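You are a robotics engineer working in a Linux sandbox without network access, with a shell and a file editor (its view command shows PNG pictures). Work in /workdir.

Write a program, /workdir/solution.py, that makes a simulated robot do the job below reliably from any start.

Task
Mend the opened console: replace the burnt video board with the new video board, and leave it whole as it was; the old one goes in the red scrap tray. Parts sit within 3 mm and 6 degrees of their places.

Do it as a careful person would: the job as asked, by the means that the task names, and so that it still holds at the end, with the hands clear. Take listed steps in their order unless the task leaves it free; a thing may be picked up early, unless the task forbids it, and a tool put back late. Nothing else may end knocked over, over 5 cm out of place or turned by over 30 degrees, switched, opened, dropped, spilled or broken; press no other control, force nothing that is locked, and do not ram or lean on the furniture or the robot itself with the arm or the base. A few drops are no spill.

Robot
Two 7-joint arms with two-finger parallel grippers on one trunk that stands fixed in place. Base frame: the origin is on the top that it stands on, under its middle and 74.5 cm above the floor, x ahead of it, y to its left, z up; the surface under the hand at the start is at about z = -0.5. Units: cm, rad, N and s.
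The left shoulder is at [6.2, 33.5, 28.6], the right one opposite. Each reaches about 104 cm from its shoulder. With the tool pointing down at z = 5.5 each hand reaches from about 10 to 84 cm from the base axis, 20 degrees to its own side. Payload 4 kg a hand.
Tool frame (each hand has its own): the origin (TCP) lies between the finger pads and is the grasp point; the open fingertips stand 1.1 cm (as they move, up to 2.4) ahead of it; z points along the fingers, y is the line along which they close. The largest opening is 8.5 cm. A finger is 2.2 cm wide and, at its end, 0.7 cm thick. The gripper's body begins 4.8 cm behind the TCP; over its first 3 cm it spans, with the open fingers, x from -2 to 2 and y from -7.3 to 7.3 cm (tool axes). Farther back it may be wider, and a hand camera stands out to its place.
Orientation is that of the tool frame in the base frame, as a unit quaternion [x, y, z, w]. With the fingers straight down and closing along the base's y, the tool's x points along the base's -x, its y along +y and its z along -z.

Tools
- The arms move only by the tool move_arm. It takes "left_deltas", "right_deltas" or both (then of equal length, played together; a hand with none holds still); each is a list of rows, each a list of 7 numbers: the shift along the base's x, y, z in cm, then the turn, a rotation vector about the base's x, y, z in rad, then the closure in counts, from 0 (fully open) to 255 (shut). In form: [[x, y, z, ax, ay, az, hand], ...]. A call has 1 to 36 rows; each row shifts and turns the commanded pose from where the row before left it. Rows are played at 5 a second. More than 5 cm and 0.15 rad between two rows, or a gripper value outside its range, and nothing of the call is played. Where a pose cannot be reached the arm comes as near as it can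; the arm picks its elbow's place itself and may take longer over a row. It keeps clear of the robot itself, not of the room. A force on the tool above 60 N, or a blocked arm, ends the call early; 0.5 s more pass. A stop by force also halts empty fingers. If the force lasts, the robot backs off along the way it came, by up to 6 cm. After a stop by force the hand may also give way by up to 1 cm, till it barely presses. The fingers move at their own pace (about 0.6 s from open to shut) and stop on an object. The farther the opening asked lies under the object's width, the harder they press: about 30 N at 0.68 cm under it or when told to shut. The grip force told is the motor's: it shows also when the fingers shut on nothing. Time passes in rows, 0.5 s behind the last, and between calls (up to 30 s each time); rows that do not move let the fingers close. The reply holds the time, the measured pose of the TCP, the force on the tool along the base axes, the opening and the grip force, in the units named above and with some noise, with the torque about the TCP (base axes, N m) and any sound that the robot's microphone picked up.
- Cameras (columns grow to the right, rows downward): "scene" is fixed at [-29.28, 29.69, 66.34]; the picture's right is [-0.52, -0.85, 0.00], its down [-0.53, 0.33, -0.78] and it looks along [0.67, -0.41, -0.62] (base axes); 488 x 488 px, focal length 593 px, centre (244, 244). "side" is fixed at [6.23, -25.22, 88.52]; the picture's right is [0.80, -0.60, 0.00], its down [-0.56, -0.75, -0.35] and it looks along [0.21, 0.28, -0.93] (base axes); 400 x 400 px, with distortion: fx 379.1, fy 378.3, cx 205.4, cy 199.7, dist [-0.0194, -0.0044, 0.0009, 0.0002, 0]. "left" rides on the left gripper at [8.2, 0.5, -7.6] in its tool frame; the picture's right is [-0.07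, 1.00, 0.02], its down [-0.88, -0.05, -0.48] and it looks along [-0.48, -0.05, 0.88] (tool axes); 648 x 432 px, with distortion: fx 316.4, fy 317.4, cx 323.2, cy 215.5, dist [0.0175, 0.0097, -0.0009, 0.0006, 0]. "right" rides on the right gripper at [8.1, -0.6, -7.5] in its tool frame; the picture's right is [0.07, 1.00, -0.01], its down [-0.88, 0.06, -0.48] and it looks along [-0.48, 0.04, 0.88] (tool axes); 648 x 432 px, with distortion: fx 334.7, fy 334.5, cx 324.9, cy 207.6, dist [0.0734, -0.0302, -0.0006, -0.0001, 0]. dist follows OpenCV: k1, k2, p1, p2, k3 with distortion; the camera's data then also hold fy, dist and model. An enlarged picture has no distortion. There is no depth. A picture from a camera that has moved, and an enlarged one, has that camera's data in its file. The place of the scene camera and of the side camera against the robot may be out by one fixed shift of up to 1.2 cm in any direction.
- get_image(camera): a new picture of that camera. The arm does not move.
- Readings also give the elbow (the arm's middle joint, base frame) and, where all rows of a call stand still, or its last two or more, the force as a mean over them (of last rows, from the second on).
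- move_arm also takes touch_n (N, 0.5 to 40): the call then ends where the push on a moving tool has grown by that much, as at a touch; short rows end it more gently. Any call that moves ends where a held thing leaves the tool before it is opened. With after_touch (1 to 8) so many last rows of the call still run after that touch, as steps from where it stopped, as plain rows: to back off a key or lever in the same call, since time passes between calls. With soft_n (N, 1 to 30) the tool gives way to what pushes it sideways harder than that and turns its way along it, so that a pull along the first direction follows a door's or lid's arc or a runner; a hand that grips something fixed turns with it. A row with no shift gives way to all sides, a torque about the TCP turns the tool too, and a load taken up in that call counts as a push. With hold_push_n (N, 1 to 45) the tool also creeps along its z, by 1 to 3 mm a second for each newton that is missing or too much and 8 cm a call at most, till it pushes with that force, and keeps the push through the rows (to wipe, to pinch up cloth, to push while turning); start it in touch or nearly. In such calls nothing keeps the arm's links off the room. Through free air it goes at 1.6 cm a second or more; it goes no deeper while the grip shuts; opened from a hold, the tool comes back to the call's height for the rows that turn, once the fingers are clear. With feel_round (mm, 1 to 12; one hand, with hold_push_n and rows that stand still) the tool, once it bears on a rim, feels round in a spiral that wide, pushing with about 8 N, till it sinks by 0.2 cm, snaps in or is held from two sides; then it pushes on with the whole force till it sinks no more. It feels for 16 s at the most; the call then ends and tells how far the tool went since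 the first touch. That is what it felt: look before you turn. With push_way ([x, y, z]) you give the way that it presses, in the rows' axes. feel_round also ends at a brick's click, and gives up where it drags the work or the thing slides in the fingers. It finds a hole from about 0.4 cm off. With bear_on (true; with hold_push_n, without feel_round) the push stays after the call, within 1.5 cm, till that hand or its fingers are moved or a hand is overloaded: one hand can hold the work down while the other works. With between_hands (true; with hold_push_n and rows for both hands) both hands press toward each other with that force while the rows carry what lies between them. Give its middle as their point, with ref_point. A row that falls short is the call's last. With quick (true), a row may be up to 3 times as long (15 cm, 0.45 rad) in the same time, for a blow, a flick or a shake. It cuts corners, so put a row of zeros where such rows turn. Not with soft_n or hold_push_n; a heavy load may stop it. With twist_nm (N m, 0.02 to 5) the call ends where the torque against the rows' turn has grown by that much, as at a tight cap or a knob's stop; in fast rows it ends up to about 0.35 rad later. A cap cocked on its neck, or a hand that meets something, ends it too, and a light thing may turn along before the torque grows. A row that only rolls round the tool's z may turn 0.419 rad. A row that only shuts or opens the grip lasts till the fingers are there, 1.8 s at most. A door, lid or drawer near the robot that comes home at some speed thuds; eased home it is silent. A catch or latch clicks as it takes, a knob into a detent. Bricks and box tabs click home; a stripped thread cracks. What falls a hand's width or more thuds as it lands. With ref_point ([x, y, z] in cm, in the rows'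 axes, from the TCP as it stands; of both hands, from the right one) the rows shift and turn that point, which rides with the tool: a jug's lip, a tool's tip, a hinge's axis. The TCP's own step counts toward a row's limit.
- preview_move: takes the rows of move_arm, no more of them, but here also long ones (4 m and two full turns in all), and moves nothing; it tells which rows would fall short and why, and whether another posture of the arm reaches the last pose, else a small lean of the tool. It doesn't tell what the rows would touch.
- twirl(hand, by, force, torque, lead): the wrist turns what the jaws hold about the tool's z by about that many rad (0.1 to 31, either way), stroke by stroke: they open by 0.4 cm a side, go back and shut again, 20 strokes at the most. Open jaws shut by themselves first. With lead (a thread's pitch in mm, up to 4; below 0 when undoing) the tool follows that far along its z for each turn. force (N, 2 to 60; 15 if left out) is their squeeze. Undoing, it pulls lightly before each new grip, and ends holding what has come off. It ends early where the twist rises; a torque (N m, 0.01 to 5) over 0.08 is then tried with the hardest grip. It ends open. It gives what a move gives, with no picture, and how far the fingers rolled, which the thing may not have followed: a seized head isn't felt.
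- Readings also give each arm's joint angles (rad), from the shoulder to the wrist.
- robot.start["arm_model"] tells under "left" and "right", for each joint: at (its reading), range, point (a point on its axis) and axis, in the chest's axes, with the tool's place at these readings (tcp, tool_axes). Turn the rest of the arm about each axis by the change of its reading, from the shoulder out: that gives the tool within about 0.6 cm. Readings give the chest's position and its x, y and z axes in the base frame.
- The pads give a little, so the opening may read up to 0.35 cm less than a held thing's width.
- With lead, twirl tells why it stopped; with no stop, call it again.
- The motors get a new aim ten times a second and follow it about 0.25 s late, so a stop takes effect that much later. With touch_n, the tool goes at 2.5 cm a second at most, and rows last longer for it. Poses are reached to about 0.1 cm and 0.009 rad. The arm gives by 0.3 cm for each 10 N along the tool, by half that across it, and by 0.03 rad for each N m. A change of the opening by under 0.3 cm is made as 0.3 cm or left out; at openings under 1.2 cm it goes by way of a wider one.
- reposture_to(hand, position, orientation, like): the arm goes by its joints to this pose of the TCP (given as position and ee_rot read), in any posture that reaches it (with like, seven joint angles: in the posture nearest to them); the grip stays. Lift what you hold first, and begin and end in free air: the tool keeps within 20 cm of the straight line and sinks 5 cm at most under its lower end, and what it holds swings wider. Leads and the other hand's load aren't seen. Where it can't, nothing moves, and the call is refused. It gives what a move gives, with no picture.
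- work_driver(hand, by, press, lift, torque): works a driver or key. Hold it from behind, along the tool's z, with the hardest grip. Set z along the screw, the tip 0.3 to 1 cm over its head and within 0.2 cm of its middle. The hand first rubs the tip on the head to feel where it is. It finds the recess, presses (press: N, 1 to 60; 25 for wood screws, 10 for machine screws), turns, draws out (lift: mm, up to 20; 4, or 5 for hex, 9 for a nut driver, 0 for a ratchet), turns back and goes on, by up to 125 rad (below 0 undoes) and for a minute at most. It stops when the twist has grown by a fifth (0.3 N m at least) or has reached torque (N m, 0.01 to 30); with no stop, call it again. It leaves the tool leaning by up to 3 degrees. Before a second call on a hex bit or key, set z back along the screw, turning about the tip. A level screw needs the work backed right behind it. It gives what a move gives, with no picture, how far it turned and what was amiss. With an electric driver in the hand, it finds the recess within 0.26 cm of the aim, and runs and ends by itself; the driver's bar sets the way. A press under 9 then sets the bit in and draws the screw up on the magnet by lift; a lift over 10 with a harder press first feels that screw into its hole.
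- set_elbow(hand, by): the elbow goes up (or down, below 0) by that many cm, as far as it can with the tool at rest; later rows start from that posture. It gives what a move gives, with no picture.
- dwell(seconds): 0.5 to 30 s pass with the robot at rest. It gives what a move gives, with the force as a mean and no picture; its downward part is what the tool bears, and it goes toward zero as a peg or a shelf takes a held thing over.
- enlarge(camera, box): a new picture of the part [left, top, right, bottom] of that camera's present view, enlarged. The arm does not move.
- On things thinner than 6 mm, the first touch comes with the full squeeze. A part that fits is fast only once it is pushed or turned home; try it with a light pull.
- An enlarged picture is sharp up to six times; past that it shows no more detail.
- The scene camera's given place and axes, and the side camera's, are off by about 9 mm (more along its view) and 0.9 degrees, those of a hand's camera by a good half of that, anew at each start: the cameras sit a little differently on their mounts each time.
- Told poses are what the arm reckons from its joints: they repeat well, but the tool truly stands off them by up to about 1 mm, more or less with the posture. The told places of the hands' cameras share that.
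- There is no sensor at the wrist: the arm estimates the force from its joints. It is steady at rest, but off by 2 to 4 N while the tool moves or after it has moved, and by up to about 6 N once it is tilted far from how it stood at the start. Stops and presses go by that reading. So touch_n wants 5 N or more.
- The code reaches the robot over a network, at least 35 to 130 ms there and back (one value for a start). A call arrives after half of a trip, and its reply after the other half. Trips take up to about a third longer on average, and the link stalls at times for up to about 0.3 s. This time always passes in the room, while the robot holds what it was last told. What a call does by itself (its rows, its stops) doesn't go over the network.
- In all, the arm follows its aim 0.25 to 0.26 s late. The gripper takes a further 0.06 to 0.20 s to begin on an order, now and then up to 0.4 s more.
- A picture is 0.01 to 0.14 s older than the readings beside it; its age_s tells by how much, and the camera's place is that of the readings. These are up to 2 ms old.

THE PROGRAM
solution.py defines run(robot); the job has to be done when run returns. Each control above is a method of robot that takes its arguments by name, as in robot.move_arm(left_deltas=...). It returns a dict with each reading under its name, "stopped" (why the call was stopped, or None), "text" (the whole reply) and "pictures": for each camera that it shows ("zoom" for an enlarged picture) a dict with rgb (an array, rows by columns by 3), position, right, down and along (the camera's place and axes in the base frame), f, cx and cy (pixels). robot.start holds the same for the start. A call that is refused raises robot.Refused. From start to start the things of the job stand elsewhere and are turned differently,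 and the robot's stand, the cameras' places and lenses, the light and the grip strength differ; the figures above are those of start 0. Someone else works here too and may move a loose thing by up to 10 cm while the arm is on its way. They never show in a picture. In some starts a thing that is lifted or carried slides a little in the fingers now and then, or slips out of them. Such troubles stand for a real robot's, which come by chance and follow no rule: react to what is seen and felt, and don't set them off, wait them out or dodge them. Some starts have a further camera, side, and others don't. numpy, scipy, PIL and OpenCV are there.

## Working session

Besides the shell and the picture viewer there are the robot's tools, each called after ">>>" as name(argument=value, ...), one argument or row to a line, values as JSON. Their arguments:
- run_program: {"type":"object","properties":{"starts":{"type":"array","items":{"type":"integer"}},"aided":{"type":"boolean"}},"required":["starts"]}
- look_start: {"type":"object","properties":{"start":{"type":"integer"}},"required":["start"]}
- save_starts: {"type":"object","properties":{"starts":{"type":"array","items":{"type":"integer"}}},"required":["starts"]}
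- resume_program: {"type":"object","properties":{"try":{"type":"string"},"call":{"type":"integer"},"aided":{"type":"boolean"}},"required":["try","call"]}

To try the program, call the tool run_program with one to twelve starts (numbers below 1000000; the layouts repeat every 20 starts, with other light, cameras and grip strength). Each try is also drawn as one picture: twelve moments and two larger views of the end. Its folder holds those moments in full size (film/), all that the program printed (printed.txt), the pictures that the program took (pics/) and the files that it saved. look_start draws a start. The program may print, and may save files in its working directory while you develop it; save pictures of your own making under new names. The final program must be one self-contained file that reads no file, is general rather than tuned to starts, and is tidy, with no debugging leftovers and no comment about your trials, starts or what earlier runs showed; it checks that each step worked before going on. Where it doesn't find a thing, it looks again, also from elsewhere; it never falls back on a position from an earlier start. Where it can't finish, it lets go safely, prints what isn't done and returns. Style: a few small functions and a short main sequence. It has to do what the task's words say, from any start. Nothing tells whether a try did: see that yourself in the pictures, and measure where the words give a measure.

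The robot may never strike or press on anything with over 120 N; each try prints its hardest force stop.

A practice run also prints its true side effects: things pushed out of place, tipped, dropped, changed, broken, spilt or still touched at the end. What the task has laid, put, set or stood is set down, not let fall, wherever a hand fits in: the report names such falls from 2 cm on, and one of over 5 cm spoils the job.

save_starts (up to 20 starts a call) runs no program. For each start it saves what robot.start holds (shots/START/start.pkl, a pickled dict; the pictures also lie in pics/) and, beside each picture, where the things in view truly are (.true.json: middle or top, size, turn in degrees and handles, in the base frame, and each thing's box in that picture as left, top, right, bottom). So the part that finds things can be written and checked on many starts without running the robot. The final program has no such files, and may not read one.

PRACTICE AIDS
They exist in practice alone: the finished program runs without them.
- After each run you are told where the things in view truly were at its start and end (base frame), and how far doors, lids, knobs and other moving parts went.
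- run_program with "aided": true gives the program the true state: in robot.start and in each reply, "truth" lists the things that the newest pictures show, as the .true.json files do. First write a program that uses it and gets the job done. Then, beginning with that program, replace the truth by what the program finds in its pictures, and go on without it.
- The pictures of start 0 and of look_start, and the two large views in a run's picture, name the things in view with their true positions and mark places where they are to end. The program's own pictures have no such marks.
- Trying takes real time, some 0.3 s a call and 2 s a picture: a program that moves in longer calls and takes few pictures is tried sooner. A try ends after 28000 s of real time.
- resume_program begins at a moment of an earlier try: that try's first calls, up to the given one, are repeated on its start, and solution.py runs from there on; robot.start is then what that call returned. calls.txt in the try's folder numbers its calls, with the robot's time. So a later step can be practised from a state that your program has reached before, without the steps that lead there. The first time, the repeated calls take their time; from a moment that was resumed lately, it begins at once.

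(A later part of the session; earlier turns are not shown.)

```bash
cd /workdir && cat src/e_job.py
```

```text
# ---------------------------------------------------------------- the bench

class Bench:
    """The two hands and what is known of the things."""

    def __init__(self, robot):
        self.robot = robot
        pictures = robot.start["pictures"]
        self.fixed_cameras = [name for name in ("scene", "side") if name in pictures]
        self.mat = Mat([Picture(pictures[name]) for name in self.fixed_cameras])
        self.hands = left, right = Hand(robot, "left", self.mat), Hand(robot, "right", self.mat)
        left.other, right.other = right, left
        for hand in self.hands:
            self.mat.extend(hand.picture(pictures[hand.side]))
        self.console = Thing("console", CONSOLE)
        self.tray = Thing("scrap tray", TRAY)
        self.socket = Part("socket", SOCKET, 0)
        self.burnt = Board("burnt board", BURNT_BOARD, SOCKET_TOP)
        self.new = Board("new board", NEW_BOARD, SOCKET_TOP)
        self.can = Can("shield can", CAN, 0)
        self.seated = [self.socket, self.burnt, self.can]

    def overviews(self):
        """New pictures of all cameras, those of the fixed ones with the arms blacked out."""
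        for camera in self.fixed_cameras:
            picture = Picture(self.robot.get_image(camera=camera)["pictures"][camera])
            for *middle, radius in np.concatenate([hand.balls([hand.pose]) for hand in self.hands]):
                cv2.circle(picture.rgb, picture.project(middle).astype(int).tolist(),
                           int(radius * picture.pixels_per_cm(middle)), (0, 0, 0), cv2.FILLED)
            yield self.learn_mat(picture)
        for hand in self.hands:
            yield self.learn_mat(hand.look())

    def learn_mat(self, picture):
        self.mat.extend(picture)
        if not len(self.mat.outline):
            raise Trouble("the job mat is not in view")
        for hand in self.hands:
            hand.bound_room()
        return picture

    def in_console(self, points):
        return self.console.shape.covers(self.console.pose, points).any(-1)

    def ground(self, thing, point):
        """Where a thing would stand under a point: on the mat or, a part, on the main board."""
        inside = isinstance(thing, Part) and self.in_console(point)
        return np.r_[point[:2], self.console.pose[2, 3] if inside else self.mat.height]

    def may_lie(self, thing, points):
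        """Which points are on the mat (or, after a fall, beside it) and free of other parts."""
        free = self.mat.holds(points, 7 * thing.fallen)
        for part in (self.can, self.burnt, self.new):
            if isinstance(thing, Part) and part is not thing and part.pose is not None:
                free &= norm(points - part.middle, axis=-1) > part.shape.radius
        return free & ~self.in_console(points) if thing is self.can else free

    def clearance(self, balls):
        return (self.console.shape.distance(self.console.pose, balls[:, :3]) - balls[:, 3]).min()

    def room(self, hand, poses, opening):
        """The arm's room in these poses, with the hand and its open fingers off the console."""
        balls = np.vstack([hand.balls(poses)] + [finger_balls(pose, opening) for pose in poses])
        return min(hand.room(poses), 8 * self.clearance(balls) - 1)

    def handy(self, point):
        """The hand that is at work, or else the one that reaches a point more easily."""
        return min(self.hands, key=lambda hand: (not hand.load, norm(point - hand.shoulder)))

    @property
    def puller(self):
        """The hand on the tray's side of the console pulls; the other has room to hold it down."""
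        return min(self.hands, key=lambda hand: place(inv(self.console.pose), hand.shoulder)[0])

    def settle_console(self, part):
        """Take the console's pose from a part that sits in it."""
        position = part.pose[:3, 3] - part.seat(np.eye(4))[:3, 3]
        self.console.pose = level(position, heading(part.pose))
        for other in self.seated:
            other.pose = other.seat(self.console.pose)


# ---------------------------------------------------------------- looking for things

def look_at(bench, hand, point, distance):
    """Point the hand's camera at a point. A hand with a load stays low."""
    if hand.load:
        carry(bench, hand, hand.best_view(point, 17))
    else:
        hand.travel(hand.best_view(point, distance))
        hand.open()


def leads(bench, thing):
    """Points where a thing may be: where it was, where its colours show, and ever farther out."""
    origin, slack = (bench.mat.middle, np.inf) if thing.pose is None else (thing.middle, 2 * SEARCH)
    tried = []

    def distance(point):
        return norm(point - origin)

    def untried(points):
        return np.all([norm((points - old)[..., :2], axis=-1) > SEARCH for old in tried], axis=0)

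    def allowed(points):
        free = bench.may_lie(thing, points) & untried(points)
        return free if thing is bench.console else free & ~bench.in_console(points)

    if thing.pose is not None:
        yield origin
    while spots := list(filter(untried, bench.mat.spots(1.6 * SEARCH))):
        matches = [match_colours(thing.shape, picture, bench.mat.middle, 42, HEADINGS[::2], allowed)
                   for picture in bench.overviews()]
        score, pose = max((found[0] for found in matches), key=lambda match: match[0])
        sighted, nearest = place(pose, thing.shape.middle), min(spots, key=distance)
        likely = score > 0.3 and untried(sighted) and distance(sighted) < distance(nearest) + slack
        tried.append(sighted if likely else nearest)
        yield tried[-1]


def find(bench, thing):
    """Follow the leads until a close look shows the thing, and return the hand that saw it."""
    last_seen = thing.pose
    for point in leads(bench, thing):
        ground, hand = bench.ground(thing, point), bench.handy(point)
        try:
            look_at(bench, hand, ground, 16 + 1.2 * thing.shape.radius)
            thing.spot(hand, ground, lambda points: bench.may_lie(thing, points))
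            return hand
        except NotFound:
            thing.pose = last_seen
    raise Trouble(f"the {thing.name} is nowhere to be seen")


def calibrate(bench, hand):
    """Look at the can from several sides to learn its size and how the camera really sits."""
    first, top = bench.console.pose, CAN_VENTS.mean(0)
    stations = (27, 0, 0.1), (16, 0, 0.4), (13, 0.5, -0.1), (15, 1.5, 0)
    tours = [[hand.viewpoint(place(first, top), distance, yaw + way * swing, pitch)
              for distance, swing, pitch in stations] for yaw in circle(16) for way in (-1, 1)]
    tour = choose(tours, lambda way: hand.room(way) - hand.effort(way[0]) - hand.misgivings(way))
    guess, views = first, []
    for pose in tour:
        hand.travel(frame((guess - first)[:3, 3]) @ pose, bench.mat.height + 8)
        seen = fit_vents(hand.zoom(bench.can, place(guess, top), SEARCH + 2), guess, 1.0)
        picture = hand.zoom(bench.can, place(seen, top), 3)
        views.append((picture, *vents_like(picture, seen)))
        sight = seen[:3, 3] - picture.eye
        guess = level(seen[:3, 3] + sight * (guess[2, 3] - seen[2, 3]) / sight[2], heading(seen))
    hand.camera_error, bench.can.pose, scale = fit_camera(views, guess)
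    bench.settle_console(bench.can)
    return scale


def survey(bench):
    hand = find(bench, bench.console)
    bench.learn_mat(hand.look())
    scale = np.mean([calibrate(bench, hand), calibrate(bench, hand.other)])
    for thing in (bench.console, bench.new, *bench.seated):
        thing.shape = thing.shape.scaled(scale)
    bench.mat.height = bench.console.pose[2, 3] - CASE_DEPTH * scale


def find_seat(bench):
    """Find the console anew, and in it the uppermost part."""
    known, part = bench.console.pose, bench.seated[-1]
    hand = find(bench, bench.console)
    unmoved = close(known, bench.console.pose, 1.5, 0.12)
    part.pose = part.seat(known if unmoved else bench.console.pose)
    look_at(bench, hand, part.pose[:3, 3], 17)
    with suppress(NotFound):
        part.measure(hand)
    bench.settle_console(part)


def free_place(bench, hand, room, yaws=(0,)):
    """The pose on the bare mat, near the seat and turned by one of the yaws, with most room."""
    seat = shift(z=bench.mat.height - bench.console.pose[2, 3]) @ bench.console.pose
    grid = square_grid(seat, 140, 0.25)
    for point in place(seat, [(2, -7, 0), (14, -2, 0), (22, 6, 0), (-12, -7, 0)]):
        with suppress(NotFound):
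            look_at(bench, hand, point, 26)
            colours, shown = bench.learn_mat(hand.look()).colours_at(grid)
            bare = cv2.medianBlur(np.uint8((colours["mat"] > 0.3) & shown), 3)
            free = cv2.erode(bare, np.ones((25, 39)), borderValue=0)
            spare = 0.25 * cv2.distanceTransform(free, cv2.DIST_L2, 3)
            merit = np.minimum(spare, 1.5) - 0.1 * norm(grid - seat[:3, 3], axis=-1) + 1
            options = [(level(grid[i, j], heading(seat) + yaw), merit[i, j])
                       for i, j in 3 * np.argwhere(free[::3, ::3]) for yaw in yaws]
            sample = options[::len(options) // 600 + 1]
            return choose(sample, lambda option: room(option[0]) + option[1])[0]
    raise NotFound("there is no free place on the mat")


# ---------------------------------------------------------------- handling parts

def bracing_poses(bench, hand):
    """The way of shut fingers to the main board beside the seat, clear of the other hand."""
    console = bench.console
    other = hand.other.balls([hand.other.pose, shift(z=2) @ hand.other.pose])
    spot = console.pose @ frame(console.shape.scale * np.array([3.7, 3.3, 0]))

    def poses(way, lean, roll):
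        start = spot @ turn(z=way) @ shift(z=1.4)
        tool = turn(z=roll) @ DOWN @ shift(z=-fingertip(0))
        return [start @ shift(15, 0, 7) @ tool, start @ turn(y=lean) @ shift(z=3) @ tool,
                start @ turn(y=lean) @ tool]

    def room(way_in):
        balls = hand.balls(way_in)
        return min(hand.room(way_in), gap(balls, other) + 1,
                   bench.clearance(balls - (0, 0, 1.4, 0)) + 1)

    options = product(np.arange(0.3, 1.9, 0.3), (0.5, 0.6, 0.7), circle(16))
    return choose([poses(*option) for option in options], room)


@contextmanager
def holding_console_down(bench, hand):
    upright, leaning, low = bracing_poses(bench, hand)
    hand.open(0)
    hand.travel(upright, crowded=True)
    try:
        hand.glide(leaning)
        hand.move(low, step=1.0)
        if not hand.lift(-1.8, step=0.15, touch_n=TOUCH):
            raise Trouble("the fingers did not meet the console")
        hand.move(hand.pose, rest=8, hold_push_n=38, push_way=[0, 0, -1], bear_on=True)
        yield
    finally:
        hand.lift(3.5, step=0.5, rest=0)
        hand.move(leaning, step=1.0, rest=0)
        hand.glide(upright)


def take_hold(hand, part, grip, span):
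    hand.travel(part.pose @ grip @ shift(z=-3.5))
    hand.open(span + part.leeway)
    part.measure(hand)
    hand.move(part.pose @ grip @ shift(z=-1.6), step=1.0)
    hand.move(part.pose @ grip, step=0.3, touch_n=TOUCH)
    part.hemmed_in = not close(hand.pose, part.pose @ grip, 0.4, 0.1)
    if part.hemmed_in:
        raise Trouble(f"the fingers met something beside the {part.name}")
    hand.grasp(part, grip, span)


def quarter_turns(bench, part, pose):
    """The ways to roll a tipped part on by its ends: (room, hand, poses of the tool)."""
    span = np.ptp(part.shape.corners[:, 0])
    axle = np.r_[place(pose, part.shape.middle)[:2], bench.mat.height + 1.6]
    for hand, way in product(bench.hands, (1, -1)):
        poses = [pinch(axle, span, heading(pose) + way * np.pi / 2, lean) @ shift(z=0.9)
                 for lean in np.linspace(-0.9, 0.67, 4)[::way if part.quarters > 0 else -way]]
        poses = [shift(z=5) @ poses[0], *poses]
        unwound = np.ptp([hand.roll(pose) for pose in poses]) < 4
        yield bench.room(hand, poses, span + part.leeway) if unwound else -np.inf, hand, poses


def roll_on(bench, part):
    span = np.ptp(part.shape.corners[:, 0])
    _, hand, poses = choose(list(quarter_turns(bench, part, part.pose)), lambda way: way[0])
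    hand.other.step_aside(hand.balls(poses))
    hand.travel(poses[0], bench.mat.height + 9)
    hand.open(span + part.leeway)
    hand.move(poses[1], step=0.4, touch_n=2 * TOUCH)
    hand.grasp(part, inv(part.pose) @ hand.pose, span)
    hand.lift(2, step=0.5)
    hand.glide(shift(z=2) @ poses[-1])
    set_down(bench, hand)


def put_right(bench, part):
    """Move a part that lies hemmed in or tipped over to a free place, and stand it upright."""
    hand = bench.handy(part.middle)

    def room_here(option):
        pose, opening = part.pose @ option[0], option[1] + part.leeway
        return (bench.room(hand, [pose, pose @ shift(z=-3.5)], opening) - 2 * tilt(pose @ DOWN)
                - hand.misgivings([pose]))

    def room_there(spot):
        goal = part.shape.resting(spot @ part.face, spot[:3, 3])
        room = bench.room(hand, [goal @ grip], span + part.leeway)
        if part.quarters and room > 0:
            return max(way[0] for way in quarter_turns(bench, part, goal))
        return room if room > 0 else -np.inf

    grip, span = choose(makeshift_grips(part), room_here)
    spot = free_place(bench, hand, room_there, circle(23))
    take_hold(hand, part, grip, span)
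    hand.lift(1.6, step=0.4)
    carry(bench, hand, part.shape.resting(spot @ part.face, spot[:3, 3]) @ grip)
    set_down(bench, hand)
    for _ in range(abs(part.quarters)):
        roll_on(bench, part)
    find(bench, part)
    if part.quarters:
        raise Trouble(f"the {part.name} is still not upright")


def pull_out(bench, hand):
    """Pull the held part off its seat while the other hand holds the console down."""
    part = hand.load
    bench.settle_console(part)
    clear = hand.pose[2, 3] + 1.8
    with holding_console_down(bench, hand.other):
        hand.latched = True
        try:
            hand.strain(1)
            hand.latched = hand.move(raised(hand.pose, clear), step=0.2, touch_n=2 * TOUCH)
        finally:
            if not hand.latched:
                bench.seated.remove(part)
    if part in bench.seated:
        raise Trouble(f"the {part.name} does not come off")


def best_grip(bench, part, goal):
    """The hand and the grip that suit a part both where it is and at its goal."""
    def room(option):
        hand, (rank, grip) = option
        poses = [pose @ grip for pose in (part.pose, part.pose @ shift(z=3.5), goal)]
        return (hand.room(poses) - hand.misgivings(poses) - 2.5 * rank
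                - 0.01 * norm(hand.pose[:3, 3] - part.middle))

    hands = [bench.puller] if part in (*bench.seated, bench.burnt) else bench.hands
    hand, (_, grip) = choose(list(product(hands, enumerate(grips(part)))), room)
    return hand, grip


def pick_up(bench, part, goal=None):
    """Take a part off its seat or from where it lies, and return the hand that holds it."""
    if part not in bench.seated:
        find(bench, part)
        if part.hemmed_in or tilt(part.pose) > 0.45:
            put_right(bench, part)
    hand, grip = best_grip(bench, part, part.pose if goal is None else goal)
    take_hold(hand, part, grip, part.length * part.shape.scale)
    if part in bench.seated:
        pull_out(bench, hand)
    else:
        hand.lift(1.6, step=0.4)
    hand.look_at_load()
    return hand


def carry(bench, hand, target):
    """Take the load over a pose of the tool, just high enough to clear what is on the way."""
    console = bench.console
    hang = place(inv(hand.grip), hand.load.shape.corners)[:, 2].max()

    def height(way):
        tops = console.shape.high[console.shape.covers(console.pose, way, 3).any(0), 2]
        return console.pose[2, 3] + tops.max(initial=1.7) + 0.8 + hang

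    way = np.linspace(hand.pose[:3, 3], target[:3, 3], 30)
    hand.travel(raised(target, height(way[-1:])), height(way))


def set_down(bench, hand):
    """Lower the load until it stands, and let go."""
    part = hand.load

    def clearance():
        return place(part.pose, part.shape.corners)[:, 2].min() - bench.mat.height

    if not hand.lift(-clearance() - 1, step=0.2, touch_n=TOUCH):
        raise Trouble(f"the {part.name} met nothing to stand on")
    if clearance() > 1.1:
        hand.look_at_load()
    if clearance() > 1.1:
        raise Trouble(f"something is in the way under the {part.name}")
    hand.release()


def line_up(bench, hand):
    """Bring the load right over its seat, by looks at both."""
    part, below = hand.load, bench.seated[-1]
    carry(bench, hand, part.seat(bench.console.pose) @ hand.grip @ shift(x=-2.3))
    below.measure(hand)
    bench.settle_console(below)
    above = shift(z=1.0) @ part.seat(bench.console.pose)
    hand.look_at_load()
    hand.move(raised(above, part.pose[2, 3]) @ hand.grip, step=1.0)
    for _ in range(4):
        hand.move(above @ hand.grip, step=0.5)
        hand.look_at_load()
        if close(part.pose, above, 0.1, 0.03):
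            break


def enter_seat(bench, hand):
    """Lower the load between the guides of its seat. If it lands on them, feel for the way in."""
    part = hand.load

    def entered():
        hand.look_at_load()
        return close(part.pose, part.seat(bench.console.pose), 0.5, 0.1)

    for _ in range(2):
        line_up(bench, hand)
        home = part.seat(bench.console.pose) @ hand.grip
        hand.move(shift(z=-0.5) @ home, step=0.1, touch_n=TOUCH)
        if entered():
            return
        hand.move(hand.pose, rest=2, hold_push_n=10, feel_round=4)
        if entered():
            return
        hand.lift(1.0, step=0.2)
    raise Trouble(f"the {part.name} does not enter its seat")


def press_on_top(hand, part):
    """Press a part home with the tips of the shut fingers."""
    above = place(part.pose, part.top) + (fingertip(0) + 0.6) * UP
    hand.open(0)
    hand.move(level(above, heading(hand.pose)) @ DOWN, step=1.0)
    hand.lift(-1.4, step=0.15, touch_n=TOUCH)
    hand.strain(-1)
    hand.lift(2.5, step=1.0)
    hand.open()


# ---------------------------------------------------------------- the steps

def take_off_can(bench):
    hand, ways = bench.puller, grips(bench.can)
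    goal = free_place(bench, hand, lambda spot: max(hand.room([spot @ grip]) for grip in ways))
    hand = pick_up(bench, bench.can, goal)
    carry(bench, hand, goal @ hand.grip)
    set_down(bench, hand)


def is_scrapped(bench):
    find(bench, bench.tray)
    if bench.burnt in bench.seated:
        return False
    find(bench, bench.burnt)
    return bench.tray.shape.covers(bench.tray.pose, bench.burnt.middle, -1.5).all()


def carry_over_tray(bench, hand):
    for _ in range(3):
        aim = bench.tray.middle
        poses = [hand.over(aim + 2 * UP, roll) for roll in circle(24)]
        carry(bench, hand, choose(poses, lambda pose: hand.room([pose]) - hand.effort(pose)))
        try:
            bench.tray.spot(hand, bench.ground(bench.tray, aim))
        except NotFound:
            find(bench, bench.tray)
        if norm(bench.tray.middle - aim) < 1.2:
            return
    raise Trouble("the scrap tray is not under the hand")


def scrap_burnt_board(bench):
    if is_scrapped(bench):
        return
    hand = pick_up(bench, bench.burnt)
    carry_over_tray(bench, hand)
    set_down(bench, hand)
    if not is_scrapped(bench):
        raise Trouble("the burnt board is not in the tray")


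def fit(bench, part):
    hand = pick_up(bench, part, part.seat(bench.console.pose))
    hand.latched = False
    enter_seat(bench, hand)
    bench.seated.append(part)
    hand.strain(-1)
    hand.release()
    if not hand.latched:
        part.measure(hand)
        press_on_top(hand, part)
    part.measure(hand)
    if not (hand.latched and close(part.pose, part.seat(bench.console.pose), 0.3, 0.08)):
        raise Trouble(f"the {part.name} has not clicked into its seat")


def empty_hands(bench):
    """Put down or let go whatever is held, and lift the hands clear."""
    for hand in bench.hands:
        if hand.load in bench.seated:
            hand.release()
        elif hand.load:
            grip = grips(hand.load)[0]
            with suppress(NotFound):
                spot = free_place(bench, hand, lambda spot: hand.room([spot @ grip]), circle(2))
                carry(bench, hand, spot @ grip)
            set_down(bench, hand)
        hand.move(raised(hand.pose, bench.mat.height + 16))


def attempt(bench, step):
    """Run a step; after trouble, start it afresh a few times."""
    for hand in bench.hands:
        hand.setbacks.clear()
    for number in range(8):
        try:
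            if number:
                empty_hands(bench)
                if step is not survey:
                    find_seat(bench)
            step(bench)
            return True
        except (Trouble, ValueError, RuntimeError, cv2.error) as trouble:
            print(f"Trouble: {trouble}.")
            for hand in bench.hands:
                hand.setbacks = hand.setbacks[-2:] + [hand.pose]
    return False


def run(robot):
    bench = Bench(robot)
    steps = [("find the console", survey),
             ("take the shield can off", take_off_can),
             ("put the burnt board in the scrap tray", scrap_burnt_board),
             ("fit the new board", lambda bench: fit(bench, bench.new)),
             ("put the shield can back", lambda bench: fit(bench, bench.can))]
    while steps and attempt(bench, steps[0][1]):
        steps.pop(0)
    with suppress(Trouble):
        empty_hands(bench)
    undone = "; ".join(name for name, _ in steps)
    print(f"Not done: {undone}." if undone else "The console is mended.")
```

```bash
cd /workdir && cat dev/debug.py; grep -nE "DROP|TROUBLE|put_right|FAILED|(SPOT|MEASURE) (burnt|new)|Trouble" runs/030_start74/log.txt | sed 's/  */ /g' | cut -c1-190 | head -90
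```

```text
# ======== development log
import pickle as _pk, time as _tm, sys as _sys
np.set_printoptions(suppress=True, linewidth=170, precision=2)
_S = dict(n=0, t=0, truth={}, pic=None, k=0, depth=0)
_LOG = open('log.txt', 'w')
def _log(*a): print('%3d %5.1f' % (_S['n'], _S['t']), ' ' * _S['depth'], *a, file=_LOG, flush=True)
def _ps(p): return 'None' if p is None else '[%.2f %.2f %.2f] y%.1f t%.1f' % (*p[:3, 3], np.degrees(heading(p)), np.degrees(tilt(p)))
class _Robot:
    def __init__(s, r): s._r = r; s.start = r.start; s.Refused = r.Refused
    def __getattr__(s, name):
        def f(**kw):
            _S['n'] += 1
            try: d = getattr(s._r, name)(**kw)
            except s.Refused as e: _log(name, 'REFUSED', e, kw); raise
            _S['t'] = d.get('time_s', _S['t'])
            for t in d.get('truth') or []:
                if 'centre' in t: _S['truth'][t['name']] = t
            if name in ('move_arm', 'reposture_to'):
                side = kw.get('hand') or ('left' if 'left_deltas' in kw else 'right')
                extra = [l for l in d['text'].split('\n') if l and not l.startswith(('left_', 'right_', 'chest', 'time_s', 'left joints', 'right joints', 'stopped'))]
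                q = np.array(d[side + '_joint angles'])
                _log(name[:4], side[0], np.sum(kw[side + '_deltas'], 0)[:3] if name == 'move_arm' else 'dq %.2f' % abs(q - kw['like']).max(), '->', d[side + '_position'], 'F', d[side + '_force'], 'w', d[side + '_width'], 'q357', q[[2, 4, 6]], (d['stopped'] or '')[:150], *extra)
            return d
        return f
_NAMES = {'shield can': 'steel shield can', 'new board': 'new video board', 'burnt board': 'burnt video board', 'scrap tray': 'red scrap tray', 'console': 'opened console'}
def _wrap_look(cls, m):
    g = cls.__dict__[m]
    def f(self, hand, *a, **k):
        before = self.pose; err = None; _S['shares'] = []; n0 = len(_S.setdefault('pics', []))
        try: return g(self, hand, *a, **k)
        except Trouble as e: err = e; raise
        finally:
            t = _S['truth'].get(_NAMES.get(self.name))
            _log(m.upper(), self.name, _ps(before), '=>', err or _ps(self.pose), np.array(_S['shares']), *(['TRUE d', self.middle - t['centre'], 'y', t['yaw'], 't', t.get('tilt')] if t and self.pose is not None else []))
            if _S['pics'][n0:]:
                p = _S['pics'][n0]
                _pk.dump(dict(name=self.name, scale=self.shape.scale, before=before, after=self.pose, args=[x for x in a if isinstance(x, np.ndarray)], err=str(err), truth=t, pose=p.pose, focal=p.focal, centre=p.centre,
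                              jpg=cv2.imencode('.jpg', p.rgb[..., ::-1], [cv2.IMWRITE_JPEG_QUALITY, 97, cv2.IMWRITE_JPEG_SAMPLING_FACTOR, cv2.IMWRITE_JPEG_SAMPLING_FACTOR_444])[1], screens=[(s.boxes, s.scale, q) for s, q in p.screens], held=hand.load is self, hand=hand.pose), open('%03d_%s_%s.pkl' % (p.n, m, self.name.split()[0]), 'wb'))
    setattr(cls, m, f)
for _c in (Thing, Part, Board, Can):
    for _m in ('spot', 'measure'):
        if _m in _c.__dict__ and (_c, _m) != (Part, 'spot'): _wrap_look(_c, _m)
def _pic(self, *a, _g=Hand.picture, **k):
    p = _g(self, *a, **k); p.n = _S['n']; _S.setdefault('pics', []).append(p); return p
Hand.picture = _pic
def fit_edges(*a, _g=fit_edges, **k):
    r = _g(*a, **k); _S.setdefault('shares', []).append(r[0]); return r
def match_colours(*a, _g=match_colours, **k):
    r = _g(*a, **k); _log('match', a[0].colours[0], 'reach', a[3], '%.2f' % r[0][0], _ps(r[0][1])); return r
def fit_camera(*a, _g=fit_camera):
    r = _g(*a); _log('CAMERA', r[0][:3, 3], _ps(r[1]), '%.4f' % r[2], _S['truth'].get('steel shield can')); return r
def _trace(name):
    g = globals()[name]
    def f(*a, **k):
        _log('>', name, *[x.name if isinstance(x, Thing) else x.side for x in a if isinstance(x, (Thing, Hand))]); _S['depth'] += 1
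        try: return g(*a, **k)
        except Trouble as e: _log('TROUBLE in', name, e); raise
        finally: _S['depth'] -= 1
    globals()[name] = f
for _n in 'find calibrate find_seat free_place bracing_poses take_hold pull_out pick_up carry set_down line_up press_on_top enter_seat take_off_can scrap_burnt_board fit empty_hands put_right roll_on'.split():
    if _n in globals(): _trace(_n)
def choose(options, room, _g=choose):
    t = _tm.process_time()
    try: r = _g(options, room)
    except Trouble: _log('choose FAILED', _sys._getframe(1).f_code.co_name, len(options), max([room(o) for o in options], default=None)); raise
    _log('choose', _sys._getframe(1).f_code.co_name, len(options), 'room %.1f' % room(r), '%.1fs' % (_tm.process_time() - t)); return r
def run(robot, _g=run):
    t = _tm.time(); _g(_Robot(robot)); print('calls', _S['n'], 'real %.0f s' % (_tm.time() - t), 'cpu %.0f' % _tm.process_time())
135:124 154.1 MEASURE burnt board [36.63 -10.11 2.75] y-59.8 t0.0 => [36.61 -10.10 2.80] y-59.8 t0.0 [0.81] TRUE d [-0.09 0.1 -0. ] y -60.0 t 0
160:145 186.0 MEASURE burnt board [36.62 -10.22 4.63] y-59.6 t0.2 => [36.64 -10.23 4.60] y-59.6 t0.1 [0.73 0.7 0.66 0.66 0.64 0.62 0.6 0.77 0.51 0.39 0.39 0.39 0.41] TRUE d [-0.07 0.07 -0. ]
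166:148 190.4 TROUBLE in carry the burnt board is not between the fingers
167:148 190.4 TROUBLE in scrap_burnt_board the burnt board is not between the fingers
215:182 229.1 MEASURE burnt board [37.45 5.95 2.57] y-50.0 t0.0 => [37.26 5.64 2.83] y-52.9 t9.8 [0.57 0.57 0.93] TRUE d [-0.03 0.09 0.02] y -53.0 t 11
216:183 229.1 SPOT burnt board [36.15 7.12 6.06] y-42.2 t0.3 => [37.26 5.64 2.83] y-52.9 t9.8 [0.57 0.57 0.93] TRUE d [-0.03 0.09 0.02] y -53.0 t 11
224:187 231.4 MEASURE burnt board [37.50 5.82 2.57] y-50.0 t0.0 => [37.24 5.59 2.85] y-52.8 t10.3 [0.52 0.52 0.79 0.34 0.31 0.41 0.22 0.78 0.8 0.48 0.58 0.33 0.38 0.79 0.91] TRUE d [-0.06 0.
225:188 231.4 SPOT burnt board [37.26 5.64 2.83] y-52.9 t9.8 => [37.24 5.59 2.85] y-52.8 t10.3 [0.52 0.52 0.79 0.34 0.31 0.41 0.22 0.78 0.8 0.48 0.58 0.33 0.38 0.79 0.91] TRUE d [-0.06 0.05 
232:193 240.0 MEASURE burnt board [37.24 5.59 2.85] y-52.8 t10.3 => [37.24 5.63 2.85] y-52.8 t10.2 [0.98] TRUE d [-0.06 0.09 0.04] y -53.0 t 11
235:195 242.5 TROUBLE in take_hold the fingers met something beside the burnt board
236:195 242.5 TROUBLE in pick_up the fingers met something beside the burnt board
237:195 242.5 TROUBLE in scrap_burnt_board the fingers met something beside the burnt board
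282:227 277.0 MEASURE burnt board [37.47 5.69 2.56] y-50.0 t0.0 => [37.23 5.64 2.86] y-53.8 t10.2 [0.43 0.43 0.95] TRUE d [-0.16 0.1 0.04] y -54.0 t 11
283:228 277.0 SPOT burnt board [37.24 5.63 2.85] y-52.8 t10.2 => [37.23 5.64 2.86] y-53.8 t10.2 [0.43 0.43 0.95] TRUE d [-0.16 0.1 0.04] y -54.0 t 11
289:231 278.4 MEASURE burnt board [37.47 5.70 2.56] y-50.0 t0.0 => [37.23 5.65 2.85] y-53.9 t10.2 [0.45 0.43 0.94] TRUE d [-0.16 0.11 0.04] y -54.0 t 11
290:232 278.4 SPOT burnt board [37.23 5.64 2.86] y-53.8 t10.2 => [37.23 5.65 2.85] y-53.9 t10.2 [0.45 0.43 0.94] TRUE d [-0.16 0.11 0.04] y -54.0 t 11
291:232 278.4 > put_right burnt board
292:232 278.4 choose put_right 36 room 2.9 0.0s
316:250 308.6 MEASURE burnt board [37.23 5.65 2.85] y-53.9 t10.2 => the burnt board is not where it was expected [0.41 0.41 0.41 0.16 0.17 0.12 0.25 0.31 0.24 0.14 0.13 0.16 0.13 0.17 0.21 0
317:250 308.6 TROUBLE in take_hold the burnt board is not where it was expected
318:250 308.6 TROUBLE in put_right the burnt board is not where it was expected
319:250 308.6 TROUBLE in pick_up the burnt board is not where it was expected
320:250 308.6 TROUBLE in scrap_burnt_board the burnt board is not where it was expected
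373:287 351.3 MEASURE burnt board [36.03 4.41 2.57] y130.0 t0.0 => the burnt board is not where it was expected [0.15 0.18 0.25 0.36 0.18 0.29 0.19 0.28 0.29 0.18 0.2 0.23 0.32 0.38 0.37 0.1
376:288 351.3 MEASURE burnt board [39.16 9.76 2.57] y90.0 t0.0 => the burnt board is not where it was expected [0.11 0.11 0.13 0.11 0.11 0.12 0.13 0.15 0.18 0.14 0.13 0.21 0.23 0.17 0.17 0.1
379:289 351.3 MEASURE burnt board [37.08 8.06 2.57] y-120.0 t0.0 => the burnt board is not where it was expected [0.15 0.15 0.16 0.16 0.14 0.14 0.16 0.18 0.16 0.2 0.25 0.22 0.27 0.23 0.25 0.
384:290 351.3 MEASURE burnt board [37.57 8.70 4.13] y-100.0 t90.0 => the burnt board is not where it was expected [0.18 0.18 0.2 0.17 0.18 0.2 0.16 0.19 0.2 0.17 0.21 0.19 0.2 0.21 0.16 0.16
387:291 351.3 MEASURE burnt board [36.91 4.16 4.13] y-80.0 t90.0 => the burnt board is not where it was expected [0.13 0.1 0.15 0.19 0.16 0.17 0.17 0.18 0.16 0.18 0.16 0.29 0.23 0.17 0.21 0.
390:292 351.3 MEASURE burnt board [38.78 2.16 4.13] y-10.0 t90.0 => the burnt board is not where it was expected [0.1 0.15 0.14 0.12 0.11 0.11 0.11 0.11 0.13 0.13 0.14 0.11 0.1 0.11 0.12 0.1
393:293 351.3 MEASURE burnt board [33.82 5.76 4.13] y-180.0 t90.0 => the burnt board is not where it was expected [0.06 0.06 0.18 0.08 0.06 0.07 0.06 0.25 0.26 0.13 0.15 0.11 0.13 0.11 0.12 
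397:294 351.3 MEASURE burnt board [37.16 4.41 4.13] y90.0 t90.0 => the burnt board is not where it was expected [0.2 0.21 0.23 0.16 0.19 0.2 0.19 0.21 0.2 0.32 0.3 0.25 0.28 0.33 0.29 0.19 0
400:295 351.3 MEASURE burnt board [37.83 8.96 4.13] y80.0 t90.0 => the burnt board is not where it was expected [0.17 0.17 0.2 0.2 0.19 0.17 0.18 0.15 0.15 0.16 0.16 0.17 0.2 0.16 0.18 0.18 
403:296 351.3 MEASURE burnt board [34.73 6.15 4.13] y0.0 t90.0 => the burnt board is not where it was expected [0.1 0.09 0.12 0.09 0.12 0.08 0.09 0.2 0.22 0.21 0.2 0.17 0.18 0.18 0.22 0.18 0
406:297 351.3 MEASURE burnt board [38.33 0.80 4.13] y-120.0 t90.0 => the burnt board is not where it was expected [0.08 0.09 0.08 0.08 0.09 0.08 0.1 0.1 0.26 0.12 0.12 0.09 0.11 0.19 0.22 0.
409:298 351.3 MEASURE burnt board [39.79 3.89 4.13] y-20.0 t90.0 => the burnt board is not where it was expected [0.22 0.22 0.25 0.24 0.21 0.24 0.17 0.35 0.23 0.26 0.33 0.18 0.21 0.32 0.38 0
410:298 351.3 SPOT burnt board [37.23 5.65 2.85] y-53.9 t10.2 => the burnt board is not where it was expected [0.22 0.22 0.25 0.24 0.21 0.24 0.17 0.35 0.23 0.26 0.33 0.18 0.21 0.32 0.38 0.21
421:306 373.9 MEASURE burnt board [37.17 5.73 2.57] y-50.0 t0.0 => the burnt board is not where it was expected [0.42 0.41 0.45 0.18 0.19 0.21 0.34 0.2 0.19 0.21 0.2 0.22 0.25 0.3 0.39 0.3 0
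424:307 373.9 MEASURE burnt board [32.35 1.42 2.57] y120.0 t0.0 => the burnt board is not where it was expected [0.33 0.32 0.33 0.38 0.29 0.33 0.29 0.29 0.29 0.28 0.26 0.22 0.24 0.18 0.15 0.
429:308 373.9 MEASURE burnt board [36.87 5.21 4.13] y-90.0 t90.0 => the burnt board is not where it was expected [0.21 0.22 0.23 0.21 0.2 0.24 0.21 0.25 0.24 0.18 0.18 0.19 0.19 0.13 0.19 0.
432:309 373.9 MEASURE burnt board [32.48 1.45 4.13] y-70.0 t90.0 => the burnt board is not where it was expected [0.18 0.16 0.19 0.21 0.24 0.17 0.21 0.3 0.3 0.21 0.19 0.33 0.37 0.18 0.18 0.3
435:310 373.9 MEASURE burnt board [38.29 3.00 4.13] y-140.0 t90.0 => the burnt board is not where it was expected [0.11 0.14 0.19 0.14 0.12 0.1 0.09 0.14 0.17 0.17 0.19 0.1 0.13 0.15 0.13 0.
438:311 373.9 MEASURE burnt board [33.48 4.21 4.13] y30.0 t90.0 => the burnt board is not where it was expected [0.11 0.11 0.2 0.14 0.14 0.12 0.09 0.09 0.09 0.13 0.14 0.14 0.1 0.13 0.13 0.14
442:312 373.9 MEASURE burnt board [37.38 5.33 4.13] y140.0 t90.0 => the burnt board is not where it was expected [0.18 0.2 0.32 0.22 0.18 0.2 0.19 0.22 0.21 0.23 0.22 0.2 0.18 0.23 0.22 0.26
445:313 373.9 MEASURE burnt board [34.48 0.46 4.13] y30.0 t90.0 => the burnt board is not where it was expected [0.34 0.41 0.41 0.37 0.38 0.41 0.35 0.15 0.16 0.2 0.22 0.25 0.21 0.18 0.17 0.1
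448:314 373.9 MEASURE burnt board [33.48 4.21 4.13] y-150.0 t90.0 => the burnt board is not where it was expected [0.13 0.13 0.22 0.08 0.14 0.17 0.17 0.13 0.13 0.18 0.22 0.22 0.22 0.23 0.22 
451:315 373.9 MEASURE burnt board [38.48 2.49 4.13] y-110.0 t90.0 => the burnt board is not where it was expected [0.13 0.17 0.13 0.13 0.12 0.1 0.1 0.32 0.17 0.24 0.27 0.18 0.2 0.15 0.17 0.1
452:315 373.9 SPOT burnt board [37.23 5.65 2.85] y-53.9 t10.2 => the burnt board is not where it was expected [0.13 0.17 0.13 0.13 0.12 0.1 0.1 0.32 0.17 0.24 0.27 0.18 0.2 0.15 0.17 0.17 0.
464:324 394.9 MEASURE burnt board [37.43 7.21 0.67] y120.0 t0.0 => the burnt board is not where it was expected [0.22 0.26 0.25 0.22 0.16 0.15 0.2 0.19 0.22 0.18 0.19 0.22 0.19 0.19 0.18 0.1
469:325 394.9 MEASURE burnt board [36.78 7.32 2.22] y-110.0 t90.0 => the burnt board is not where it was expected [0.22 0.18 0.21 0.24 0.19 0.17 0.2 0.17 0.17 0.19 0.22 0.15 0.16 0.16 0.19 0
472:326 394.9 MEASURE burnt board [34.45 5.72 2.22] y50.0 t90.0 => the burnt board is not where it was expected [0.07 0.08 0.12 0.13 0.11 0.1 0.12 0.12 0.14 0.15 0.17 0.25 0.22 0.11 0.14 0.1
476:327 394.9 MEASURE burnt board [38.03 7.33 2.22] y140.0 t90.0 => the burnt board is not where it was expected [0.22 0.17 0.23 0.2 0.25 0.2 0.24 0.21 0.21 0.15 0.15 0.2 0.19 0.19 0.17 0.21
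479:328 394.9 MEASURE burnt board [35.27 5.76 2.22] y-140.0 t90.0 => the burnt board is not where it was expected [0.14 0.19 0.2 0.15 0.2 0.22 0.16 0.15 0.17 0.16 0.15 0.13 0.17 0.12 0.1 0.1
480:328 394.9 SPOT burnt board [37.23 5.65 2.85] y-53.9 t10.2 => the burnt board is not where it was expected [0.14 0.19 0.2 0.15 0.2 0.22 0.16 0.15 0.17 0.16 0.15 0.13 0.17 0.12 0.1 0.16 0.
493:338 410.9 MEASURE burnt board [40.74 1.95 2.57] y30.0 t0.0 => the burnt board is not where it was expected [0.24 0.25 0.41 0.23 0.32 0.37 0.34 0.14 0.14 0.3 0.32 0.19 0.17 0.19 0.23 0.16
498:339 410.9 MEASURE burnt board [41.77 2.39 4.13] y-130.0 t90.0 => the burnt board is not where it was expected [0.16 0.14 0.18 0.16 0.18 0.14 0.18 0.13 0.11 0.26 0.22 0.13 0.14 0.14 0.15 
502:340 410.9 MEASURE burnt board [41.96 2.42 4.13] y60.0 t90.0 => the burnt board is not where it was expected [0.17 0.18 0.17 0.19 0.17 0.15 0.13 0.16 0.18 0.19 0.19 0.18 0.17 0.12 0.17 0.
505:341 410.9 MEASURE burnt board [48.44 -0.35 4.13] y-50.0 t90.0 => the burnt board is not where it was expected [0.11 0.13 0.16 0.15 0.17 0.14 0.12 0.38 0.46 0.58 0.71 0.38 0.49 0.26 0.24 
506:341 410.9 SPOT burnt board [37.23 5.65 2.85] y-53.9 t10.2 => the burnt board is not where it was expected [0.11 0.13 0.16 0.15 0.17 0.14 0.12 0.38 0.46 0.58 0.71 0.38 0.49 0.26 0.24 0.54
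518:350 426.2 MEASURE burnt board [40.22 6.17 0.67] y150.0 t0.0 => the burnt board is not where it was expected [0.09 0.1 0.09 0.08 0.07 0.08 0.09 0.09 0.14 0.11 0.13 0.12 0.11 0.1 0.13 0.11
523:351 426.2 MEASURE burnt board [40.61 6.32 2.22] y-70.0 t90.0 => the burnt board is not where it was expected [0.12 0.13 0.15 0.17 0.09 0.14 0.08 0.13 0.11 0.39 0.34 0.29 0.15 0.41 0.39 0
526:352 426.2 MEASURE burnt board [39.45 10.52 2.22] y130.0 t90.0 => the burnt board is not where it was expected [0.1 0.1 0.1 0.09 0.08 0.08 0.1 0.08 0.09 0.14 0.11 0.16 0.14 0.16 0.14 0.1 
530:353 426.2 MEASURE burnt board [40.40 6.47 2.22] y120.0 t90.0 => the burnt board is not where it was expected [0.22 0.23 0.23 0.22 0.17 0.22 0.17 0.48 0.59 0.57 0.54 0.18 0.16 0.61 0.49 0
533:354 426.2 MEASURE burnt board [38.38 9.37 2.22] y130.0 t90.0 => the burnt board is not where it was expected [0.1 0.11 0.13 0.09 0.12 0.1 0.12 0.34 0.37 0.23 0.18 0.27 0.25 0.14 0.11 0.2
534:354 426.2 SPOT burnt board [37.23 5.65 2.85] y-53.9 t10.2 => the burnt board is not where it was expected [0.1 0.11 0.13 0.09 0.12 0.1 0.12 0.34 0.37 0.23 0.18 0.27 0.25 0.14 0.11 0.21 0
547:364 441.3 MEASURE burnt board [32.56 2.21 2.57] y30.0 t0.0 => the burnt board is not where it was expected [0.3 0.32 0.41 0.29 0.23 0.48 0.38 0.29 0.29 0.23 0.19 0.32 0.3 0.24 0.25 0.2 0
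552:365 441.3 MEASURE burnt board [32.95 1.21 4.13] y-180.0 t90.0 => the burnt board is not where it was expected [0.25 0.23 0.26 0.25 0.26 0.22 0.23 0.23 0.18 0.15 0.15 0.24 0.2 0.17 0.16 0
555:366 441.3 MEASURE burnt board [29.48 -1.79 4.13] y-60.0 t90.0 => the burnt board is not where it was expected [0.34 0.34 0.39 0.37 0.32 0.33 0.34 0.11 0.12 0.13 0.12 0.11 0.12 0.11 0.1 0
558:367 441.3 MEASURE burnt board [29.99 1.70 4.13] y80.0 t90.0 => the burnt board is not where it was expected [0.08 0.08 0.07 0.08 0.06 0.06 0.06 0.21 0.17 0.23 0.24 0.2 0.21 0.14 0.15 0.2
562:368 441.3 MEASURE burnt board [32.95 1.21 4.13] y0.0 t90.0 => the burnt board is not where it was expected [0.22 0.24 0.22 0.2 0.2 0.23 0.24 0.17 0.17 0.16 0.16 0.17 0.18 0.17 0.14 0.15 
565:369 441.3 MEASURE burnt board [29.48 -1.79 4.13] y120.0 t90.0 => the burnt board is not where it was expected [0.43 0.4 0.55 0.42 0.42 0.48 0.43 0.57 0.47 0.2 0.17 0.13 0.13 0.53 0.55 0.
568:370 441.3 MEASURE burnt board [32.59 -1.95 4.13] y-100.0 t90.0 => the burnt board is not where it was expected [0.11 0.13 0.14 0.2 0.19 0.12 0.14 0.22 0.21 0.21 0.17 0.12 0.12 0.11 0.1 0
571:371 441.3 MEASURE burnt board [30.23 0.61 4.13] y170.0 t90.0 => the burnt board is not where it was expected [0.32 0.3 0.33 0.27 0.29 0.25 0.28 0.39 0.37 0.19 0.18 0.24 0.2 0.14 0.13 0.1
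572:371 441.3 SPOT burnt board [37.23 5.65 2.85] y-53.9 t10.2 => the burnt board is not where it was expected [0.32 0.3 0.33 0.27 0.29 0.25 0.28 0.39 0.37 0.19 0.18 0.24 0.2 0.14 0.13 0.17 0
592:387 469.2 MEASURE burnt board [32.48 0.33 2.57] y150.0 t0.0 => the burnt board is not where it was expected [0.19 0.18 0.19 0.21 0.16 0.19 0.18 0.19 0.16 0.26 0.21 0.21 0.19 0.19 0.22 0.
597:388 469.2 MEASURE burnt board [32.57 -0.97 4.13] y-90.0 t90.0 => the burnt board is not where it was expected [0.2 0.17 0.2 0.17 0.16 0.15 0.19 0.18 0.21 0.13 0.13 0.13 0.17 0.11 0.12 0.
600:389 469.2 MEASURE burnt board [35.08 0.78 4.13] y-130.0 t90.0 => the burnt board is not where it was expected [0.13 0.11 0.15 0.12 0.1 0.13 0.09 0.21 0.21 0.16 0.17 0.22 0.21 0.2 0.19 0.
604:390 469.2 MEASURE burnt board [33.09 -0.27 4.13] y-150.0 t90.0 => the burnt board is not where it was expected [0.22 0.24 0.31 0.24 0.22 0.24 0.26 0.18 0.18 0.25 0.23 0.21 0.17 0.23 0.26
605:390 469.2 SPOT burnt board [37.23 5.65 2.85] y-53.9 t10.2 => the burnt board is not where it was expected [0.22 0.24 0.31 0.24 0.22 0.24 0.26 0.18 0.18 0.25 0.23 0.21 0.17 0.23 0.26 0.18
624:405 490.0 MEASURE burnt board [32.69 6.69 0.67] y0.0 t0.0 => the burnt board is not where it was expected [0.06 0.05 0.06 0.06 0.06 0.07 0.06 0.13 0.12 0.08 0.1 0.07 0.08 0.14 0.16 0.12 
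629:406 490.0 MEASURE burnt board [32.96 6.85 2.22] y-170.0 t90.0 => the burnt board is not where it was expected [0.07 0.11 0.19 0.16 0.14 0.15 0.15 0.12 0.1 0.1 0.09 0.12 0.14 0.1 0.09 0.0
631:406 490.0 SPOT burnt board [37.23 5.65 2.85] y-53.9 t10.2 => the burnt board is not where it was expected [0.07 0.11 0.19 0.16 0.14 0.15 0.15 0.12 0.1 0.1 0.09 0.12 0.14 0.1 0.09 0.09 0.
649:420 506.7 MEASURE burnt board [48.17 -7.49 2.57] y110.0 t0.0 => the burnt board is not where it was expected [0.2 0.21 0.22 0.23 0.17 0.26 0.16 0.28 0.28 0.3 0.26 0.28 0.3 0.23 0.24 0.27
652:421 506.7 MEASURE burnt board [41.13 0.33 2.57] y-10.0 t0.0 => the burnt board is not where it was expected [0.13 0.11 0.12 0.12 0.14 0.12 0.14 0.17 0.18 0.16 0.18 0.17 0.19 0.19 0.22 0.
657:422 506.7 MEASURE burnt board [47.90 -6.11 4.13] y-50.0 t90.0 => the burnt board is not where it was expected [0.2 0.24 0.27 0.22 0.23 0.24 0.2 0.26 0.27 0.26 0.3 0.22 0.22 0.29 0.26 0.2
660:423 506.7 MEASURE burnt board [48.65 -9.39 4.13] y30.0 t90.0 => the burnt board is not where it was expected [0.26 0.28 0.26 0.25 0.2 0.29 0.3 0.24 0.23 0.21 0.2 0.24 0.25 0.23 0.26 0.24
663:424 506.7 MEASURE burnt board [38.57 0.94 4.13] y-150.0 t90.0 => the burnt board is not where it was expected [0.12 0.12 0.14 0.13 0.11 0.1 0.12 0.12 0.13 0.15 0.14 0.16 0.14 0.17 0.14 0
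666:425 506.7 MEASURE burnt board [42.96 0.10 4.13] y70.0 t90.0 => the burnt board is not where it was expected [0.17 0.15 0.21 0.16 0.17 0.18 0.19 0.17 0.19 0.18 0.22 0.17 0.19 0.31 0.27 0.
670:426 506.7 MEASURE burnt board [48.39 -7.49 4.13] y90.0 t90.0 => the burnt board is not where it was expected [0.13 0.13 0.21 0.15 0.17 0.18 0.15 0.24 0.26 0.23 0.27 0.25 0.23 0.25 0.27 0
673:427 506.7 MEASURE burnt board [45.48 -5.19 4.13] y30.0 t90.0 => the burnt board is not where it was expected [0.25 0.24 0.26 0.31 0.28 0.25 0.22 0.31 0.27 0.18 0.19 0.28 0.26 0.3 0.29 0.
676:428 506.7 MEASURE burnt board [43.38 0.21 4.13] y-100.0 t90.0 => the burnt board is not where it was expected [0.17 0.19 0.18 0.18 0.19 0.15 0.16 0.18 0.16 0.17 0.18 0.12 0.14 0.21 0.18 
```

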